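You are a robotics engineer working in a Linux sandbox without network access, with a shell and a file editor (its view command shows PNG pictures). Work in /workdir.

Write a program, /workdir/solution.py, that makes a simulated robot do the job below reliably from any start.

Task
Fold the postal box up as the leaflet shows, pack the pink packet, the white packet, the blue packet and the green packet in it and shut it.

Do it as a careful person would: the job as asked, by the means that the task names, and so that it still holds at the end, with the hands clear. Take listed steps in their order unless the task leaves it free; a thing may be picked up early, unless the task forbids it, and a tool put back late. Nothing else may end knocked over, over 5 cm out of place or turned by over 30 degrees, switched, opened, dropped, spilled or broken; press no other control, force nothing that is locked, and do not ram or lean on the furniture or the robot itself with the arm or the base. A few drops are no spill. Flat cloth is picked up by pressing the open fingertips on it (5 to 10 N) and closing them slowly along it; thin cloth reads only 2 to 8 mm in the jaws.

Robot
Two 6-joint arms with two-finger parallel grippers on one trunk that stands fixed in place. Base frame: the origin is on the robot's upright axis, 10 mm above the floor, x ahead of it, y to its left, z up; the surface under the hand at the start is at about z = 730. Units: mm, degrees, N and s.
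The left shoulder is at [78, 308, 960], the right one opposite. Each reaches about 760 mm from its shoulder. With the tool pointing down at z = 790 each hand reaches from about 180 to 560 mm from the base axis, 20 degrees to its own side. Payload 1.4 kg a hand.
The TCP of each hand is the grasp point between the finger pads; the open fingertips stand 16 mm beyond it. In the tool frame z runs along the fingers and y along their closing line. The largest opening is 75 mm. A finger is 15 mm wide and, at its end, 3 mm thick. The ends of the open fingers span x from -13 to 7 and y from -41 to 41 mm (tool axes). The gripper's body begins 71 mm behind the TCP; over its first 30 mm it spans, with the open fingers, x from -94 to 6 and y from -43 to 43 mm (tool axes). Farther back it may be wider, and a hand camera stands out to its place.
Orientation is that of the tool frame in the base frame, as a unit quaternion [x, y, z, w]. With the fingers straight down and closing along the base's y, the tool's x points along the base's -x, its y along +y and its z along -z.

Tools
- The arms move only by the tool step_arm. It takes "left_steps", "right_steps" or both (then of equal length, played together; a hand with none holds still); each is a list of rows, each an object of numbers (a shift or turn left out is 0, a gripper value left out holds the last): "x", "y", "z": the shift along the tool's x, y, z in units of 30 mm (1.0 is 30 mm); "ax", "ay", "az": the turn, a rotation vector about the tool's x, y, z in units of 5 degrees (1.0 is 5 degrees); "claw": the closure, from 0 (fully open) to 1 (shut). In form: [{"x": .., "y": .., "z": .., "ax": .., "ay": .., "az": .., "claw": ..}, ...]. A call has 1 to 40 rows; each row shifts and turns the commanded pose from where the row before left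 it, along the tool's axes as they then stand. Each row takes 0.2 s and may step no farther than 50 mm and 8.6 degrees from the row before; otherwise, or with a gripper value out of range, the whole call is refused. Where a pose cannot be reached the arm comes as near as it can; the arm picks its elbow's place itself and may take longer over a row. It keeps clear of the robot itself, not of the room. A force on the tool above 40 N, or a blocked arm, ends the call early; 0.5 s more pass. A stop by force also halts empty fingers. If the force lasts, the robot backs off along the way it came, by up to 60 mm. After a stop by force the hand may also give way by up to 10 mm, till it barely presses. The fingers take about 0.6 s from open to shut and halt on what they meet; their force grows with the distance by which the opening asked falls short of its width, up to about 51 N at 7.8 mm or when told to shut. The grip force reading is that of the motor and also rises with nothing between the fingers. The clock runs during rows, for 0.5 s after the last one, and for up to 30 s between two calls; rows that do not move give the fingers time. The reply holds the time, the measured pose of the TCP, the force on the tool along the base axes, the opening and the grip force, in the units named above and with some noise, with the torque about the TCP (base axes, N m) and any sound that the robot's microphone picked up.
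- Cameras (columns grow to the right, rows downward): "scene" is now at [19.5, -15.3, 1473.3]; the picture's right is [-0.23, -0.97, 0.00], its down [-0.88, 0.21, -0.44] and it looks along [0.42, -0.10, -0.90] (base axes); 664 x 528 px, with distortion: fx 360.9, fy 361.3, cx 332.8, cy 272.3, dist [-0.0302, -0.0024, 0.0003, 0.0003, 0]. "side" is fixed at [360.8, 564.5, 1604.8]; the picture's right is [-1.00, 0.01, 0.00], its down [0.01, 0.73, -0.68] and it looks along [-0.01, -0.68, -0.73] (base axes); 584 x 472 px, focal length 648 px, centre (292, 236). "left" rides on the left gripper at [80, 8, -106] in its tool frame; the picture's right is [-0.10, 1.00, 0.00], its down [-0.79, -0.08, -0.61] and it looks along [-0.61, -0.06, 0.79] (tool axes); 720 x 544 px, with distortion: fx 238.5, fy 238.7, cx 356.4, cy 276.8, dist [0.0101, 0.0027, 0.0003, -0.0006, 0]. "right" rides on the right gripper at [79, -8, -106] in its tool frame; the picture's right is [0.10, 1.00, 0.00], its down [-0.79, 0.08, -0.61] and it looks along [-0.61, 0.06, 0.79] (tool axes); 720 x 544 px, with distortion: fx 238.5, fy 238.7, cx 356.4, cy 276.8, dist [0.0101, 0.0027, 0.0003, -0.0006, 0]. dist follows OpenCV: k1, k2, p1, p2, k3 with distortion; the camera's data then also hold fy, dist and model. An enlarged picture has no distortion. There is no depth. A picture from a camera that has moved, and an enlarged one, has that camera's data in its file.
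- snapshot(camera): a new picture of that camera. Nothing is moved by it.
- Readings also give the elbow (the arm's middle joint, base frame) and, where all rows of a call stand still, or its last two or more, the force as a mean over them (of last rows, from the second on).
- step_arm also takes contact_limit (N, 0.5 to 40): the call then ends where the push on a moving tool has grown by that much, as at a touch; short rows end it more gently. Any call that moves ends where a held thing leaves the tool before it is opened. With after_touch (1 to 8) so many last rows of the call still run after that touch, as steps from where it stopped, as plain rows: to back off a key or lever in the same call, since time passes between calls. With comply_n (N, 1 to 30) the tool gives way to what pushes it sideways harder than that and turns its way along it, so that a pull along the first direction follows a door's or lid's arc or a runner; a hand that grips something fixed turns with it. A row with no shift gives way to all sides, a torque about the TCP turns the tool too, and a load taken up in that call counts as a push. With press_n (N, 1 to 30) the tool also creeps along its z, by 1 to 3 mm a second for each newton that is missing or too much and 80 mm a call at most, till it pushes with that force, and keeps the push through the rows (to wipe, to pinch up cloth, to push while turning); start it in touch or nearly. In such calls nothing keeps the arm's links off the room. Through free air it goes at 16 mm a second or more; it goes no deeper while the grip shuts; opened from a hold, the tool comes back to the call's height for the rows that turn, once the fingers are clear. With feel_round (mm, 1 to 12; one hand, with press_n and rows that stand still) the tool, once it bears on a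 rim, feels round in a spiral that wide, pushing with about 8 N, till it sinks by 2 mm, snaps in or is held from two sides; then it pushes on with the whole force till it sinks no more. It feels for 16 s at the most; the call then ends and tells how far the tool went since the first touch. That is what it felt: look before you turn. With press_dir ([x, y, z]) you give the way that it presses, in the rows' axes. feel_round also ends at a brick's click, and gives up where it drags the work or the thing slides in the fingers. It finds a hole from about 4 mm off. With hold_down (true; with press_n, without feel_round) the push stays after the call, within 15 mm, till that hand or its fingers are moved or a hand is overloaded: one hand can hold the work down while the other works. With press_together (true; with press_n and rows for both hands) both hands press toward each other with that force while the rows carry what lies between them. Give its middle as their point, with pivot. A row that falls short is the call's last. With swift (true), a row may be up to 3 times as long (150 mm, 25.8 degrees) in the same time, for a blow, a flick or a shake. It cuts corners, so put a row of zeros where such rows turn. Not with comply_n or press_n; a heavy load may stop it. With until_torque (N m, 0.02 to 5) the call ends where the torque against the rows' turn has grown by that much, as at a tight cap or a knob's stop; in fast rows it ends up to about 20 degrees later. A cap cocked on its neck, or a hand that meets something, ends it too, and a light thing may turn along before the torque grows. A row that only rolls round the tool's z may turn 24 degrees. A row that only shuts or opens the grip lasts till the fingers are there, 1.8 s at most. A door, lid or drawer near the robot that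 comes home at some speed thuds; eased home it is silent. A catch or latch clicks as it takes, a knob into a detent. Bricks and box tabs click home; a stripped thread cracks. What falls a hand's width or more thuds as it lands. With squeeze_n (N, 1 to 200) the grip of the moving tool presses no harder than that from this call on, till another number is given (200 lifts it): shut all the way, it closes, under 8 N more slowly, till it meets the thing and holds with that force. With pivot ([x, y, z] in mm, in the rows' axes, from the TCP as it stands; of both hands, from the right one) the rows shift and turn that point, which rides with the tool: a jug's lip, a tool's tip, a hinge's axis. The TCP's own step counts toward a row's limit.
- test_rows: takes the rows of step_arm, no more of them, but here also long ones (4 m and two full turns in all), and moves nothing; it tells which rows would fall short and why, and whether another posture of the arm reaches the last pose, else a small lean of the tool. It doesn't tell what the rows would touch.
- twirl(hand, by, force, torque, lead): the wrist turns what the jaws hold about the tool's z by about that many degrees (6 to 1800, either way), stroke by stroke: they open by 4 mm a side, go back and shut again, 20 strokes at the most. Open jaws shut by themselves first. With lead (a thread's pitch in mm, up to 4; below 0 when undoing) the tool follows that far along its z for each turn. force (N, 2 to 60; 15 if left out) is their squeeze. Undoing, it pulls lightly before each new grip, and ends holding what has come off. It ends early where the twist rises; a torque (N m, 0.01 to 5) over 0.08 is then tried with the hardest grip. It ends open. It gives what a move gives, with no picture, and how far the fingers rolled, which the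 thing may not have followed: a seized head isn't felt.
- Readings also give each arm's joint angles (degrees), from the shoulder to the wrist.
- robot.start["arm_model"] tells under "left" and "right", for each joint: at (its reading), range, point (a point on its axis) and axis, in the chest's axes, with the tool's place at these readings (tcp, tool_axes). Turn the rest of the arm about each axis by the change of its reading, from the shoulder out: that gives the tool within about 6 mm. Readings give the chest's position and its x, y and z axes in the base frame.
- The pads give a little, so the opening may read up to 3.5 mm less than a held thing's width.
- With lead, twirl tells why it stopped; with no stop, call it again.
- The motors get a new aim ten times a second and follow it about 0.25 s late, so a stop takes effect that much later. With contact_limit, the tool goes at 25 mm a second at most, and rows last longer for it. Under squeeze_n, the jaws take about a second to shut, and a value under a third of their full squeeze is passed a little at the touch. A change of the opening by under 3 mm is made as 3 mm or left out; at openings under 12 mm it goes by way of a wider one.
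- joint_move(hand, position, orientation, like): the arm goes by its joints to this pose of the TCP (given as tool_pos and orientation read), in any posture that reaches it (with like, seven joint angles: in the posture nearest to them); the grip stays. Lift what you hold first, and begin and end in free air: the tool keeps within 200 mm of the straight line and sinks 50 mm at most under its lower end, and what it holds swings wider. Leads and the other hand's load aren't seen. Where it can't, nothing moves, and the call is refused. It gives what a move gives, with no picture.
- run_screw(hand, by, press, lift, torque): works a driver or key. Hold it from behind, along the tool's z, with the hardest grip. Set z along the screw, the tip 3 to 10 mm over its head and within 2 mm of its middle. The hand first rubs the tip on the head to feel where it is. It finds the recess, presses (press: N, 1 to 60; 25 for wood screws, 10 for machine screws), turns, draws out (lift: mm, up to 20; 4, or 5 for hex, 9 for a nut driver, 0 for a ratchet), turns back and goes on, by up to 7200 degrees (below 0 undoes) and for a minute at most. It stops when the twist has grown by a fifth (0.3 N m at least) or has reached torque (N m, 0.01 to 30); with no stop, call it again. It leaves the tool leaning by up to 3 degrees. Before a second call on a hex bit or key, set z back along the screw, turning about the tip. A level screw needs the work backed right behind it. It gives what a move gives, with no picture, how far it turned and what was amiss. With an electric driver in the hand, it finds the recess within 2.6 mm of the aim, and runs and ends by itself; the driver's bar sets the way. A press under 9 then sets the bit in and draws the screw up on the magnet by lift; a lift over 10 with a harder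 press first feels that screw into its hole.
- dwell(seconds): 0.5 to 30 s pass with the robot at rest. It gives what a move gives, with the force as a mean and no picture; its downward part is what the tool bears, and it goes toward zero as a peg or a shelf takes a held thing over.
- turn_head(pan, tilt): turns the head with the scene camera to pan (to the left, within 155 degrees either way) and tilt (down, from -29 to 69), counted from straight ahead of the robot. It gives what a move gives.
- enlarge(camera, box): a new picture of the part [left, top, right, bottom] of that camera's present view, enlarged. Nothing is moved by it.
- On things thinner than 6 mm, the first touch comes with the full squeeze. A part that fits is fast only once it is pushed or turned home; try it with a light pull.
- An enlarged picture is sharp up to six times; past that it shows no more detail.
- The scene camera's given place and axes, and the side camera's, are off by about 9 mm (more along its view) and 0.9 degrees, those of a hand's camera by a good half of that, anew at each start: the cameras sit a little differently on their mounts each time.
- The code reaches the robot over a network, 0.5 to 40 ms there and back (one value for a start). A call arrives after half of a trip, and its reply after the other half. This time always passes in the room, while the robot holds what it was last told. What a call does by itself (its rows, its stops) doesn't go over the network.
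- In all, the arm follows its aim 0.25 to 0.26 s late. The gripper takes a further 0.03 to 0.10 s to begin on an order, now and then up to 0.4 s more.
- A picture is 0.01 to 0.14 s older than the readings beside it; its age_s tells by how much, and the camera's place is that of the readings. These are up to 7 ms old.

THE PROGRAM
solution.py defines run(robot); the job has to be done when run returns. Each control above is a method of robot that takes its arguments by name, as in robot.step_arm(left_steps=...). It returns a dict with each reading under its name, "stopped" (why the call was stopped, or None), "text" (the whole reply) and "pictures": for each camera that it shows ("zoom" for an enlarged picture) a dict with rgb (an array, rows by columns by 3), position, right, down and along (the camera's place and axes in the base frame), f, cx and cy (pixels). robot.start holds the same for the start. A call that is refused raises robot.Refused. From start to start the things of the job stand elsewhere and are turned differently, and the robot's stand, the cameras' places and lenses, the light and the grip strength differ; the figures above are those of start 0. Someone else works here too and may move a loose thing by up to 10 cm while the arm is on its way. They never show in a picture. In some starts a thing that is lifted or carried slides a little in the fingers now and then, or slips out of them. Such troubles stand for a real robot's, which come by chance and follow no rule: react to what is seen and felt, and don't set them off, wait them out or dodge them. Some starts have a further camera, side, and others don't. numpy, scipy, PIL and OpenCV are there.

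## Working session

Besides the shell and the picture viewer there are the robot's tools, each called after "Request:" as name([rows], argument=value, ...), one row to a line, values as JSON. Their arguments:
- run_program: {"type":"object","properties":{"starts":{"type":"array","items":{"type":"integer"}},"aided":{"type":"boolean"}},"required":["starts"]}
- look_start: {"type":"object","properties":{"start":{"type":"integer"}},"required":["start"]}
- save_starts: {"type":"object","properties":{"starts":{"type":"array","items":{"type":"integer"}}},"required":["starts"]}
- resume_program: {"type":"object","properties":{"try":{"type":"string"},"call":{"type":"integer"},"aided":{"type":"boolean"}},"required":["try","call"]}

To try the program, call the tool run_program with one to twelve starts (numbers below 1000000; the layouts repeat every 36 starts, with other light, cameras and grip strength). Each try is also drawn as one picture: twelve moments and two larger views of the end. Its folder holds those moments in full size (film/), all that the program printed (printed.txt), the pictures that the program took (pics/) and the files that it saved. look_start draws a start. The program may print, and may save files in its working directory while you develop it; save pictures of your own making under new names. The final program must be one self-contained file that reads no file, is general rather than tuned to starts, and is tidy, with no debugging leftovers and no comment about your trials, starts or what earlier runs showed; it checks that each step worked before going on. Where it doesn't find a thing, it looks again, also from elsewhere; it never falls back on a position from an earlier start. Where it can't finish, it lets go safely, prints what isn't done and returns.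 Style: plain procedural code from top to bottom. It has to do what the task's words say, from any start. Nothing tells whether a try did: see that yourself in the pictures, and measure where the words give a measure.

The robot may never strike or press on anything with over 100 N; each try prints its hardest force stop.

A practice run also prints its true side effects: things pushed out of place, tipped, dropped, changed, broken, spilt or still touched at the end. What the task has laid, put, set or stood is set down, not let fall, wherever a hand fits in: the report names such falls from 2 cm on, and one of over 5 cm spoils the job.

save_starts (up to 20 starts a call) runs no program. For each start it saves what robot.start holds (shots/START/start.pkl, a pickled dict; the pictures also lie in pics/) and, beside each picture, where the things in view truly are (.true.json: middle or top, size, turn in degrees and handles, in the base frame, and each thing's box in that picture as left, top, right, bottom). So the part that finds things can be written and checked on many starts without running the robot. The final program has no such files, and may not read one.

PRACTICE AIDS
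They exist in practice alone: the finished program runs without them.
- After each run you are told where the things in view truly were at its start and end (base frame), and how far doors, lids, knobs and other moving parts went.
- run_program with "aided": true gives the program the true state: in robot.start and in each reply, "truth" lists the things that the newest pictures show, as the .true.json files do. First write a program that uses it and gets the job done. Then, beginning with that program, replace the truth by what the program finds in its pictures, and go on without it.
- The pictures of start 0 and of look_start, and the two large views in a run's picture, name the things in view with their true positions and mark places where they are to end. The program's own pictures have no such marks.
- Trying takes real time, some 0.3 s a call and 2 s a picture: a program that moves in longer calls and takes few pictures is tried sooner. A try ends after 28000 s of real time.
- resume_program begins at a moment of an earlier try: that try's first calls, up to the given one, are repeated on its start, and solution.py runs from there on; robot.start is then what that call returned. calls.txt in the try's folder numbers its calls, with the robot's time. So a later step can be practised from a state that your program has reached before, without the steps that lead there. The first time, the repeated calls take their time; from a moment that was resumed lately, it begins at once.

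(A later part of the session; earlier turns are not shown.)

```bash
sed -n 1050,1560p /tmp/final.py
```

```text
        if find_way(hand, q) is None:
            continue
        travel(hand, q)
        take_readings(S["robot"].dwell(seconds=0.5))
        picture = S["robot"].snapshot(camera=hand)["pictures"][hand]
        _, traced = fit_view(picture, inv(hand_camera(hand, S["q"][hand])) @ S["box"])
        if len(traced[0]) >= 70:
            sights.append((S["q"][hand], picture, traced, pose_stack(S["box"], S["folds"])))
            if fit_arm(hand, sights) > 0.55 + 0.15 * attempt and len(sights) > 1:
                sights = min((sights[:i] + sights[i + 1:] for i in range(len(sights))), key=partial(fit_arm, hand))
                fit_arm(hand, sights)
    park(hand)
    return len(sights) >= 6


# ---------------------------------------------------------------- keeping track of the work

def plausible(folds):
    """What hardly shows follows from the rest: the strip on top of the front wall takes its usual share of its
    two creases' sum, and the front wall only stands upright when it is locked over the ears."""
    folds = {name: min(angle, 93) if "ear" in name else angle for name, angle in {**folds, **S["locked"]}.items()}
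    if folds["front"] > 78:
        return {**folds, **LOCKED, "front": folds["front"]}
    both = np.clip(folds["top"] + folds["inner"], 0, 125)
    top = np.interp(both, (0, 22, 62, 85, 180), (0, 2, 45, 52, 78))
    return {**folds, "top": top, "inner": both - top}


def fit_box(picture, maps, moved):
    """Seek the moved creases' angles over their whole range, and refine the other folds and the box's place.
    Gives the likeness reached, the box's pose and the folds."""
    box = search_box(picture, maps, flat_numbers(S["box"]) + grid((-20, 0, 20), (-20, 0, 20), (-6, 0, 6)))[0]
    card, edges = maps["card"] - maps["table"] - maps["white"], edge_map(picture, maps)
    view, expected = inv(S["scene"]) @ box, S["folds"]
    best = {"x": 0.0, "y": 0.0, "yaw": 0.0, **expected}

    def misfit(values, names):
        state = plausible({**best, **dict(zip(names, values))})
        surprise = np.log1p(np.square([state[name] - angle for name, angle in expected.items()]) / 25).sum()
        return 3 * surprise - likeness(picture, card, edges, pose_stack(view @ flat_pose(state["x"], state["y"], state["yaw"]), state))

    def seek(bounds, crowd, rounds):
        start = [np.clip(best[name], low + 0.01, high - 0.01) for name, (low, high) in bounds.items()]
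        found = differential_evolution(misfit, list(bounds.values()), (list(bounds),), "randtobest1bin", rounds, crowd, tol=0,
                                       mutation=(0.4, 0.9), recombination=0.9, seed=0, polish=False, x0=start)
        best.update(zip(bounds, found.x))
        return found.x - start

    def near(**spreads):
        return {name: (best[name] - spread, best[name] + spread) for name, spread in spreads.items()}

    for far in (20, 8, 5):
        seek(near(x=far, y=far / 2, yaw=far / 6), 5, 13)
        if 3 < best["back"] < 70:
            seek(near(x=far / 2 + 5, y=3, yaw=2, back=far / 3 + 2, lid=3), 6, 22)
        for name, angle in expected.items():
            if angle > 3 and name not in (*moved, "top"):
                best[name] = min(angle + np.arange(-15, 16, 1.5), key=lambda value: misfit([value], [name]))
        if moved:
            seek({name: np.subtract((0, 115), best["top"]) if name == "inner" else (0, 96 if "ear" in name else 112) for name in moved}, 30, 2 + 3 * min(len(moved), 2) ** 2)
        if norm(seek(near(x=6, y=3, yaw=1, **dict.fromkeys(moved, 12)), 4, 10 + 8 * len(moved))[:2]) < 1.5:
            break
    return -misfit((), ()), box @ flat_pose(best["x"], best["y"], best["yaw"]), plausible({name: max(best[name], 0) for name in expected})


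def look(*moved, others=()):
    """Park the arms, and measure where the box stands and how far the named creases are folded, starting from the
    folds expected, those last seen and any others given. A box that is not where it was left is sought in the whole view."""
    park(*SIDE)
    guesses = [S["folds"]]
    for folds in ({**S["folds"], **some} for some in (*others, S["seen"])):
        if all(max(abs(folds[name] - guess[name]) for name in folds) > 15 for guess in guesses):
            guesses.append(folds)
    for far in (0, 60, 120, 200):
        if far:
            picture = scene_picture()
            around = grid(np.arange(-far, far + 1, 20), np.arange(-far, far + 1, 20), np.arange(-40, 41, 10))
            shift_box(search_box(picture, colour_maps(picture), flat_numbers(S["box"]) + around)[0])
        picture = box_picture()
        maps, fits = colour_maps(picture), []
        for S["folds"] in guesses:
            fits.append(fit_box(picture, maps, moved))
        _, box, S["folds"] = max(fits, key=lambda fit: fit[0])
        S["seen"] = dict(S["folds"])
        strayed = norm(flat_numbers(inv(S["box"]) @ box) * (1, 1, 3))
        shift_box(box)
        in_sight = np.mean(outline_at(S["box"])[0, :, 0] > HIDDEN_UP_TO)
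        agreement = search_box(picture, maps, flat_numbers(S["box"])[None])[1] / max(in_sight, 0.45)
        if agreement > 0.7 and strayed < 35:
            return
    if agreement < 0.35:
        raise GiveUp("the box is not to be made out")


def spot_packets(camera, names, least=0.5):
    """Note where a camera sees the named packets. Gives those that it misses. Of two that are seen in one place, the likelier counts."""
    picture = S["robot"].snapshot(camera=camera)["pictures"][camera]
    maps, missed = colour_maps(picture), list(names)
    finds = {name: search_packet(picture, camera_pose(camera), maps, name) for name in names}
    for name, (pose, agreement) in sorted(finds.items(), key=lambda find: -find[1][1]):
        if agreement > least and all(norm((pose - other)[:3, 3]) > 30 for key, other in S["packets"].items() if key not in missed):
            S["packets"][name] = pose
            missed.remove(name)
    return missed


def look_at_packets():
    """A packet that is hidden from the scene camera, and was not laid in the box, is sought with the hands' cameras."""
    park(*SIDE)
    missed = [name for name in spot_packets("scene", PACKETS) if name not in S["packets"] or not is_packed(name)]
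    for hand in SIDE:
        for q in view_poses(hand)[::2] if missed else ():
            if missed and find_way(hand, q):
                travel(hand, q)
                missed = spot_packets("scene", spot_packets(hand, missed))
        park(hand)
    if lost := set(missed) - set(S["packets"]):
        raise GiveUp(f"the {min(lost)} packet is not in sight")


# ---------------------------------------------------------------- folding

def pointing(heading, lean=0.0):
    """Fingers down, camera toward heading, leaning by lean within the fingers' own plane (positive:
    the camera rises). The lower corner of the fingertips lies at the origin."""
    return turn(2, heading) @ turn(1, -lean) @ turn(0, 180) @ shift(np.interp(lean, (-4, 4), (-6, 4)), 0, 0)


def floor_holds(places, press, folds=None, height=CARD):
    """Ways to hold the box down with the shut fingertips on flat card. The push itself closes the last gap, so as not to drag it."""
    holds = []
    for hand, (x, y), heading, lean, roll in product(SIDE, places, range(0, 360, 30), (-40, -20, 0, 20), (-35, -18, 0, 18, 35)):
        tip = shift(x, y, height + 6) @ turn(2, heading) @ turn(0, roll) @ pointing(0, lean)
        holds.append(make_move(hand, [shift(0, 0, 59) @ tip, shift(0, 0, 8) @ tip, tip, tip], 0,
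                               ("table", "floor", "back", "lid"), np.hypot(lean + 10, roll) * press / 60,
                               [(0, 0, 0)] * 3 + [(0, 0, -press - 2)], folds=folds))
    return holds


def stop_holds(end, folds):
    """Ways to set the shut fingertips against the front (end = 1) or back (-1) wall, from outside."""
    holds = []
    for hand, y, lie in product(SIDE, (0, -25, 25), LIES):
        if end * lie[0, 2] < -0.4:
            edges = carry(lie, FINGER_EDGES)
            off = -(end * edges[edges[:, 2] < 14, 0]).min()
            tip = shift(end * (93.1 + off), y, 36) @ lie
            holds.append(make_move(hand, [shift(45 * end, 0, 45) @ tip, shift(12 * end, 0, 0) @ tip, tip, tip], 0, LID,
                                   off + abs(y) / 4, [(0, 0, 0)] * 3 + [(-0.4 * end, 0, 0)], folds=folds, lead=0.0))
    return holds


def take_hold(hold):
    if hold:
        begin_move(hold)
        for i, step in ((1, 12), (2, 2.5), (3, 4)):
            if not go_through(hold, i, i, step):
                break


def leave_hold(hold):
    if hold:
        slide(hold["hand"], tip_pose(hold["hand"]))
        slide(hold["hand"], S["box"] @ hold["tips"][0], 10)


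def wall_grips(name, angle, places=(0, -45, 45), leans=(-35, -20, -5, 10), out=22):
    """Fingertip pose and cost of each way to hold a panel from above at that angle."""
    return [(crease_frame(name, {name: angle}) @ shift(along, out, 3.4 * (name == "front")) @ turn(0, -90)
             @ pointing(heading, lean), abs(lean + 5) / 4 + abs(along) / 15)
            for along, heading, lean in product(places, (0, 180), leans)]


def tow_moves(names, way):
    """Take a standing wall, which brings it upright, and lead the box through the poses of way (counted from where it is)."""
    boxes = np.array([EYE, EYE, *way, way[-1]])
    lifts = shift(np.outer([55, *[0] * (len(boxes) - 2), 55], (0, 0, 1)))
    return [make_move(hand, lifts @ boxes @ grip, np.interp(S["folds"][name], (58, 85), (75, 36)), FRONT + tuple(names), cost,
                      boxes=boxes, name=name)
            for hand in SIDE for name in names for grip, cost in wall_grips(name, 91)]


def tow(move):
    hand, last = move["hand"], len(move["tips"]) - 1
    park(OTHER[hand])
    begin_move(move)
    if go_through(move, 1, 1, 8):
        set_jaws(hand, 0, squeeze_n=25)
        go_through(move, 2, last - 1, 5, jaws=0)
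    set_jaws(hand, 36, squeeze_n=200)
    slide(hand, shift(0, 0, 55) @ tip_pose(hand))
    shift_box(S["box"] @ move["boxes"][-1])
    S["folds"][move["name"]] = min(S["folds"][move["name"]] + 12, max(S["folds"][move["name"]], 80))


def panel_length(name):
    """How far a panel stands out from its crease, without tabs."""
    return carry(inv(CREASES[name]), np.insert(PANELS[name][3], 2, 0, 1))[:, 1].max() - 2.9 * (name == "inner")


def span_moves(name, inside, rows, press):
    """Moves in which one fingertip bears on the flat card, inside mm from a crease, and the other finger works
    the panel from outside. A row: roll of the hand about that fingertip, opening, and the panel's angle."""
    rolls, widths, angles = np.array([rows[0]] * 3 + rows + [rows[-1]], float).T
    crease = crease_frame(name, {name: 0})
    aside = max(inside + panel_length(name) * np.cos(np.radians(angles[0])) - 63, 0)
    lifts = shift([(0, aside, 60), (0, aside, 10), *[(0, 0, 0)] * len(rows), (0, aside, 5), (0, aside, 55)])
    spans = lifts @ turn(0, rolls) @ shift(np.outer(widths / 2, (0, 1, 0)))
    forces = [(0, 0, 0)] * 3 + [(0, 0, -press)] * (len(rows) - 1) + [(0, 0, 0)] * 2
    moves = []
    for hand, along, heading, lean in product(SIDE, (0, -25, 25), (0, 180), (-30, -18, -8, -1, 16, 30)):
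        bearing, lie = crease @ shift(along, -inside, CARD / 2), pointing(heading, lean)
        moves.append(make_move(hand, bearing @ spans @ lie, widths, ("table", PANELS[name][0], name, "front"),
                               abs(lean) / 4 + abs(along) / 15, forces, finger=0.8 * np.cos(np.radians(heading)),
                               folds={name: angles}, bearing=bearing, lie=lie, rolls=rolls))
    return moves


def lift_moves(name, dip=-2.0, roll=44):
    """Close the jaws on the edge of a panel that lies low, the outer finger dipping to it, and roll the hand inward."""
    start, length = S["folds"][name], panel_length(name)
    across = length * np.cos(np.radians(start))
    inside = 61 - across if start > 10 else 4 if name == "inner" else 12
    span = inside + across
    rows = [(dip, 75, start), (dip, span, start), (roll / 2, span - 5, start + 0.8 * roll), (roll, across, start + 12 + roll),
            (0, span + 8, start + 20)]
    return span_moves(name, inside, rows, 26 if start < 12 else 20)


def nip_moves(name, end, most_roll=36):
    """Nip a standing panel down toward the card that it hangs on."""
    start, length = S["folds"][name], panel_length(name)
    inside, out = min(length + 9, 72 - length * np.cos(np.radians(start))), 0.62 * length
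    angles = np.linspace(start, min(end, np.interp(inside - length, (-12, 0, 6), (120, 150, 180))), 10)
    edge, tip = ((r - 1.5j) * np.exp(1j * np.radians(angles)) + inside - 1.5j for r in (length, out))
    rolls = np.radians(np.clip(np.degrees(np.angle(tip)), -2, np.clip(0.8 * (angles - 55), -2, most_roll)))
    widths = np.maximum((tip * np.exp(-1j * rolls)).real, (edge * np.exp(-1j * rolls)).real)
    rows = list(zip(np.degrees(rolls), widths, angles))
    rest = max(start, 0.6 * (angles[-1] - 13))
    return span_moves(name, inside, [(rows[0][0], 75, start)] + rows + [(0.7 * most_roll, 40, rest + 30), (15, 72, rest)], 17)


def land(move):
    """Set the fingertips down on their place and press. Where they come down amiss, do it again."""
    hand, goal = move["hand"], S["box"] @ move["tips"][2]
    begin_move(move)
    move.update(offset=np.zeros(3), stage=(move["rolls"][0], 75, 0, 0.8))
    for _ in range(4):
        slide(hand, shift(move["offset"]) @ S["box"] @ move["tips"][1], 12)
        slide(hand, shift(move["offset"] + [(0, 0, 7), (0, 0, -4)]) @ goal, 2.5)
        miss = (tip_pose(hand) - goal)[:3, 3] * (1, 1, 0)
        if norm(miss) < 4:
            break
        move["offset"] -= 0.7 * miss
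    forces = np.outer((0.1, 0.25, 0.45, 0.7, 1), S["box"][:3, :3] @ move["forces"][3])
    return follow(hand, [tip_joints(hand, shift(move["offset"]) @ goal)] * 5, forces,
                  (0, move.get("finger", 0) * move["widths"][3] / 2, 0))


def span_to(move, stages, rows=3, **options):
    """Roll the hand about its bearing fingertip, and shift it to suit the opening.
    A stage: roll, opening, inward push, and how far the load lies toward that fingertip (1) or the other (-1)."""
    hand, bearing = move["hand"], shift(move["offset"]) @ S["box"] @ move["bearing"]
    stages = np.vstack([move["stage"], stages])
    move["stage"] = stages[-1]
    roll, width, inward, share = np.vstack([np.linspace(a, b, rows + 1)[1:] for a, b in zip(stages, stages[1:])]).T
    halves = np.outer(width, (0, 0.5, 0))
    path = tip_joints(hand, bearing @ turn(0, roll) @ shift(halves) @ move["lie"])
    press = np.minimum(-move["forces"][3][2], np.interp(roll, (10, 35), (26, 20)))
    forces = -np.outer(press, (0, 0, 1)) - np.outer(inward, bearing[:3, 1])
    return np.isfinite(path).all() and follow(hand, path, forces, halves * np.c_[share] * np.sign(move["finger"]), **options)


def leave_span(move):
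    """Let the panel spring back while the fingertip still bears on the card, then rise."""
    hand = move["hand"]
    span_to(move, (move["rolls"][-1], move["widths"][-1], 0, 1), 8, jaws=(S["width"][hand], move["widths"][-1]), squeeze_n=200)
    follow(hand, np.linspace(aimed_joints(hand), S["q"][hand], 4)[1:])
    slide(hand, S["box"] @ move["tips"][-2:], 8)


def lift(move):
    """Only a light grip keeps the edge on the fingertip. The jaws are not told to shut,
    or the inner finger would slide on across the crease."""
    hand, dip, span, across = move["hand"], move["rolls"][0], move["widths"][4], move["widths"][6]
    park(*SIDE)
    if land(move):
        span_to(move, (dip, span, 1, 0.75), 5, jaws=(75, span - 5), squeeze_n=6 if move["seat"] else 14)
        if move["seat"]:
            span_to(move, (-3, S["width"][hand], 1, -0.8), jaws=across)
        span_to(move, (dip, S["width"][hand], 2.5, 0.7), jaws=across, squeeze_n=14)
        for roll in (1, 6, *np.linspace(15, move["rolls"].max(), 4)):
            stage = roll, S["width"][hand], 2.5, min(1 + roll / 60, 1.2)
            if S["width"][hand] < across - 7 or not span_to(move, stage, 4, jaws=across - min(roll / 2.5, 9)):
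                break
    leave_span(move)


def nip(move):
    hand = move["hand"]
    park(*SIDE)
    if land(move):
        for roll, width in zip(move["rolls"][4:-3], move["widths"][4:-3]):
            if not span_to(move, (roll, width, 3, np.interp(width, (25, 40), (0, 0.8))), jaws=(S["width"][hand], width - 1), squeeze_n=20):
                break
        if move["linger"]:
            take_readings(S["robot"].dwell(seconds=move["linger"]))
    leave_span(move)


def list_finger_edges():
    """Points along the four long edges of the shut fingers."""
    depth = np.r_[0:30:1.5, 30:71:4]
    half = np.interp(depth, (0, 28, 70), (2, 6, 24))
    back = np.interp(depth, (0, 48, 60, 68), (-5, -48, -65, -92))
    return np.vstack([np.c_[x + 0 * depth, y, -depth] for x in (7, back) for y in (half, -half)])


FINGER_EDGES = list_finger_edges()
LIES = np.array([turn(2, toward) @ turn(1, tilt) @ turn(2, spin - toward) @ turn(0, 180)
                 for tilt, every in ((0, 360), (18, 60), (35, 30), (50, 30), (65, 30))
                 for toward in range(0, 360, every) for spin in range(0, 360, 30)])


def crease_moment(name, degrees):
    """Rough moment (N mm) with which a crease resists being bent on to that angle."""
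    length = np.ptp(carry(inv(CREASES[name]), np.c_[PANELS[name][3], np.zeros(len(PANELS[name][3]))])[:, 0])
    rest = S["folds"][name]
    return 1.14 * length * np.clip((degrees - rest) / (19 + 0.52 * rest), 0, 1)


def push_moves(name, folds, pushes, spots, shares=(0,), touch=(), strict=0.0):
    """Push on a panel's outer face with the shut fingertips while the folds go through the given angles.
    A spot is counted along and out from the crease; the hand turns by a share of what the panel turns.
    Strict is the cost of each mm along the crease by which the fingers meet the panel off the first spot."""
    frames = crease_frame(name, folds)
    count = len(frames)
    corners = carry(inv(CREASES[name]), np.c_[PANELS[name][3], np.zeros(len(PANELS[name][3]))])
    low, high = corners.min(0), corners.max(0)
    forces = np.vstack([np.zeros((2, 3)), np.reshape(pushes, (-1, 1)) * frames[:, :3, 2], np.zeros((2, 3))])
    padded = {key: np.r_[angles[0], angles[0], angles, angles[-1], angles[-1]] for key, angles in folds.items()}
    moves = []
    for share, spot in product(shares, spots):
        spins = [motion(np.r_[0, 0, 0, share * unmotion(frame @ inv(frames[count // 2]))[3:]]) for frame in frames]
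        lies = np.array(spins) @ LIES[:, None]
        lies = lies[lies[:, :, 2, 2].max(1) < 0]
        x, y, z = np.moveaxis(np.swapaxes(frames[:, :3, :3], 1, 2) @ lies[..., :3, :3] @ FINGER_EDGES.T, -2, 0)
        along, out = (np.reshape(value, (-1, 1)) for value in spot)
        z *= (x + along > low[0]) & (x + along < high[0]) & (y + out > low[1]) & (y + out < high[1])
        off = np.maximum(z.max(-1), 0)
        astray = np.where(z > off[..., None] - 1, np.abs(x + along - np.reshape(spots[0][0], (-1, 1))), 99).min(-1)
        tips = shift((frames @ shift(0, 0, -CARD / 2))[:, :3, 3] + along * frames[:, :3, 0] + out * frames[:, :3, 1] - off[..., None] * frames[:, :3, 2]) @ lies
        backward = unit(-frames[0, :3, 2] * (1, 1, frames[0, 2, 2] < 0) - 0.5 * tips[:, 0, :3, 2] * (1, 1, 0))
        before = shift((12 + 14 * max(frames[0, 2, 2], 0)) * backward) @ tips[:, 0]
        after = shift(-15 * frames[-1, :3, 2]) @ tips[:, -1] @ shift(0, 0, -10)
        tips = np.concatenate([np.stack([shift(0, 0, 25) @ before @ shift(0, 0, -25), before], 1), tips,
                               np.stack([after, shift(0, 0, 30) @ after @ shift(0, 0, -25)], 1)], 1)
        sunk = np.maximum(1.5 - (tips[..., 2, :3] @ FINGER_EDGES.T).min(-1) - tips[..., 2, 3], 0)
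        tips[..., 2, 3] += sunk
        across = norm(np.cross(tips[..., :3, 2], forces), axis=-1).max(1)
        costs = 1.5 * off.max(1) + 2 * across + 3 * sunk.max(1) + np.abs(spot[0] - spots[0][0]).max() / 15 + (strict * astray).max(1)
        moves += [make_move(hand, tip, 0, ("table", name, *touch), cost, forces, folds=padded)
                  for tip, cost, worst in zip(tips, costs, off.max(1)) if worst < 18 for hand in SIDE]
    return moves


def ear_moves(name, end):
    """The ear's side gives way to the push, inward at first and a little outward later. The push had better
    begin low down, or the leaning side may wedge the ear's corner on the card beneath."""
    side, angles = PANELS[name][0], np.linspace(S["folds"][name], end, 10)
    leans = np.interp(angles, (45, 100, 150), (10, 0, -3)) * np.clip((angles - angles[0]) / 20, 0, 1)
    outs, up = np.interp(angles, (45, 130), (45, 37)), np.sign(crease_frame(name)[2, 0])
    spots = [(up * np.interp(angles, (45, 100), heights), outs) for heights in ((-10, -2), (-2, -2), (6, 6))]
    return push_moves(name, {name: angles, side: S["folds"][side] + leans}, crease_moment(name, angles) / outs, spots, (0, 0.5),
                      strict=0.6 * (np.abs(angles - 23) < 15))


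def bear_through(move, first, last, jaws=None, sinking=None):
    """Play poses one at a time, adding to the aims what the joints were held back by.
    With sinking, the hand keeps whatever height its push has brought it to, and stops once it is that low.
    It is then not aimed far below the table, which it would strike when the card gives way."""
    hand, hold = move["hand"], move.get("hold")
    braced, misses = np.zeros(3), [0]
    jaws = np.broadcast_to(move["widths"] if jaws is None else jaws, len(move["tips"]))
    aims = None if S["unsure"] else S["aim"]
    for i in list(range(first, last + 1)) + [last]:
        brace = -0.6 * move["forces"][i] * (1, 1, 0)
        if hold:
            place = S["want"][hold["hand"]]
            yielded = "lead" in hold and norm((tip_pose(hold["hand"]) - tip_pose(hold["hand"], place))[:3, 3]) > 2.5
            if yielded:
                hold["lead"] = np.clip(hold["lead"] + 0.8 * (place - S["q"][hold["hand"]]), -MOST_LEAD, MOST_LEAD)
            if yielded or aims is not S["aim"] or norm(brace - braced) > 0.6 + 0.05 * norm(hold["forces"][-1]):
                braced, aims = brace, S["aim"]
                follow(hold["hand"], [place], S["box"][:3, :3] @ (hold["forces"][-1] + brace), lead=hold.get("lead", 0.0))
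        goal = S["box"] @ move["tips"][i]
        if sinking:
            goal[2, 3] = tip_pose(hand)[2, 3]
            if goal[2, 3] < sinking:
                return True
        if not follow(hand, [tip_joints(hand, goal)], S["box"][:3, :3] @ move["forces"][i], lead=move.get("lead", 0.0),
                      lowest=-3 if sinking else -np.inf, jaws=jaws[i]):
            return bool(sinking and tip_pose(hand)[2, 3] < sinking)
        if sinking:
            goal[2, 3] = tip_pose(hand)[2, 3]
        move["lead"] = np.clip(move.get("lead", 0.0) + 0.8 * (tip_joints(hand, goal) - S["q"][hand]), -MOST_LEAD, MOST_LEAD)
        misses.append(norm((tip_pose(hand) - goal)[:3, 3]))
        if min(misses[-2:]) > move.get("slack", 13) and not sinking:
            return False
    return not sinking


def push(move):
    take_hold(move["hold"])
    begin_move(move)
    last = len(move["tips"]) - 3
    done = go_through(move, 1, 1, 10) and bear_through(move, 2, last)
    go_through(move, last + 1, last + 2, 6)
    leave_hold(move["hold"])
    return done


FRONT = ("table", "front", "top", "inner", "left front ear", "right front ear")


def on_inner_wall(front, top, inner, out):
    return carry(crease_frame("inner", {"front": front, "top": top, "inner": inner}), (0, out, -CARD / 2))[[0, 2]]


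def raise_moves():
    """Get under the inner wall's edge and push until the front wall stands against the ears."""
    front, top, inner = (S["folds"][name] for name in ("front", "top", "inner"))
    folds = {"front": np.r_[front, np.linspace(front + 7, 95, 9)], "top": top + np.r_[0, 5, [10] * 8], "inner": inner + np.r_[0, 8, [16] * 8]}
    outs = np.interp(sum(folds.values()), (15, 45, 90), (44, 36, 28))
    return push_moves("inner", folds, np.r_[0, 2, [3.2] * 8], [(0, outs), (-20, outs), (20, outs)], (0, 0.2), FRONT)


def crease_moves(depth):
    """Grip the inner wall and the strip on top as one, and bend the front wall away under them.
    The crease between strip and front wall would otherwise stay straight, and the tabs hang too high."""
    front, slant = S["folds"]["front"], sum(S["folds"][name] for name in ("front", "top", "inner"))
    fronts, slants = np.r_[front, np.linspace(front, 5, 6), 62, 62], np.r_[slant, np.linspace(slant, 128, 6), 124, 124]
    folds = {"front": fronts, "top": slants - fronts, "inner": 0 * fronts}
    carried = crease_frame("top", folds) @ inv(crease_frame("top", {"top": slant - front}))
    forces = ((0, 0, -4) - 6 * crease_frame("front", folds)[:, :3, 2]) * np.c_[[0, 0, 0.8, 1, 0.8, 0.6, 0.6, 0, 0]]
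    backs = shift(np.outer([-65, *[0] * 7, -65], (0, 0, 1)))
    return [make_move(hand, carried @ grip @ backs, 44, FRONT, cost, forces, folds=folds, squeeze=34, slack=35)
            for hand, (grip, cost) in product(SIDE, wall_grips("top", slant - front, (0, -20, 20), (-25, -12, 0, 12), depth))]


def front_moves(rows):
    """Moves with a finger on either side of the front wall, which end in the poses for seating its tabs and leaving.
    A row: x and z of the inner fingertip, outward tilt of the hand, opening, push along x and z, and the three folds."""
    ending = [(*place, 0, 0, 90, 90, 90) for place in ((80, 8, 0, 15), (86, 13.5, -17, 15), (51, 20, 0, 75), (51, 115, 0, 75))]
    x, z, tilt, width, fx, fz, front, top, inner = np.array(rows + ending, float).T
    spans = shift(np.c_[x, 0 * x, z]) @ turn(1, tilt) @ shift(np.outer(width, (0.5, 0, 0)))
    return [make_move(hand, shift(0, along, 0) @ spans @ pointing(heading, lean), width, FRONT + ("floor",), abs(lean) / 3 + abs(along) / 8,
                      np.c_[fx, 0 * x, fz], folds={"front": front, "top": top, "inner": inner})
            for hand, along, heading, lean in product(SIDE, (0, -22, 22, -45, 45), (90, -90), (-25, -12, 0, 12))]


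def roll_moves():
    """The outer finger stands the front wall up, and the inner one rolls the inner wall over the ears and down behind them.
    Ears that were dragged into the box hold it up; then it is drawn outward to free them, and pressed again.
    The hardest pushes come with narrower jaws, so that the wall's edge cannot wedge on a finger that has dropped past it."""
    now = np.array([S["folds"][name] for name in ("front", "top", "inner")])
    over = [(80, 47, 20, 45, 3, 0), (82, 50, 21, 38, 2, 0), (83, 56, 25, 26, 0, 3)]
    pressed = [(84, 62, 34, 15, -2, 8), (86, 62, 42, 12, -2, 11), (88, 60, 48, 11, 1, 12), (90, 58, 52, 10, 4, 14), (91, 58, 54, 9, 7, 14)]
    rocked = [(80, 78, 33, 9, -8, 12), (74, 82, 30, 9, -8, 11), (72, 82, 30, 10, -5, 9), (72, 80, 28, 12, 0, 4), (78, 80, 32, 13, 2, 7),
              (84, 80, 36, 12, 3, 9), (88, 80, 42, 11, 4, 12), (91, 75, 46, 10, 6, 14), (91, 70, 52, 9, 10, 14)]
    closed = [(90, 86, 66, 0, 1, 3), (90, 86, 78, 0, 1, 1), (90, 86, 86, 0, 1, 0)]
    rows = []
    for front, top, inner, tilt, inward, down in over + pressed + rocked + closed:
        x, z = on_inner_wall(front, top, inner, 37 if down < 12 else 31)
        tip = (x - 91.6 + 1j * (z - 1.5)) * np.exp(-1j * np.radians(front)) + 1.5j
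        slope = np.radians(front + tilt)
        width = tip.imag / np.sin(slope) if front + tilt > 90 else ((48 - tip) * np.exp(1j * slope)).real
        rows.append((x, z, tilt, width, -inward, -down, front, top, inner))
    start, end = on_inner_wall(*now, 36) + (12, 0), np.array(rows[0][:2])
    before = [(*start + (end - start) * (share, np.sin(share * np.pi / 2)) + (up / 2, up), *rows[0][2:4], -3 * share, 0,
               now[0] + share * (80 - now[0]), *now[1:]) for share, up in ((0, 40), (0, 0), (0.35, 0), (0.7, 0))]
    return front_moves(before + rows)


def rail_holds(places, pitches):
    """Ways to press on the doubled wall's top, with the shut fingertips across it."""
    tips = [(shift(86.5 + pitch / 10, y, 52) @ turn(0, roll) @ turn(1, pitch) @ pointing(heading), abs(y) / 20 + np.hypot(roll, pitch) / 4)
            for y, heading, roll, pitch in product(places, (0, 180, 40, 140, -40, -140), (0, -14, 14, -27, 27), pitches)]
    return [make_move(hand, shift(np.outer((50, 8, 0, 0), (0, 0, 1))) @ tip, 0, FRONT, cost, [(0, 0, 0)] * 3 + [(0, 0, -21)], folds=LOCKED)
            for hand, (tip, cost) in product(SIDE, tips)]


def with_rail(moves, holds, rails):
    """The best of the moves that also leave the other hand room on the wall's top."""
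    spaced = choose(moves, rails)
    move = spaced and choose([spaced], holds)
    return move and {**move, "rail": spaced["hold"], "score": min(move["score"], spaced["score"] + 15)}


def seat_tabs(move, hold):
    """With the jaws round the doubled wall, an inward tilt of the hand levers the tabs over their slots.
    The hand then bears down and eases the tilt off, until it slides and takes the inner wall along."""
    hand, (upright, tilted) = move["hand"], S["box"] @ move["tips"][-4:-2]
    go_through(hold, 3, 3)
    set_jaws(hand, 20)
    slide(hand, upright, 4, jaws=15)
    slide(hand, tilted, 3)
    follow(hand, [S["want"][hand]] * 8, np.outer(np.linspace(0.12, 1, 8), (0, 0, -20)))
    slide(hand, between(tilted, upright, 99, 1)[11], 1, (0, 0, -20))
    slide(hand, tip_pose(hand))
```

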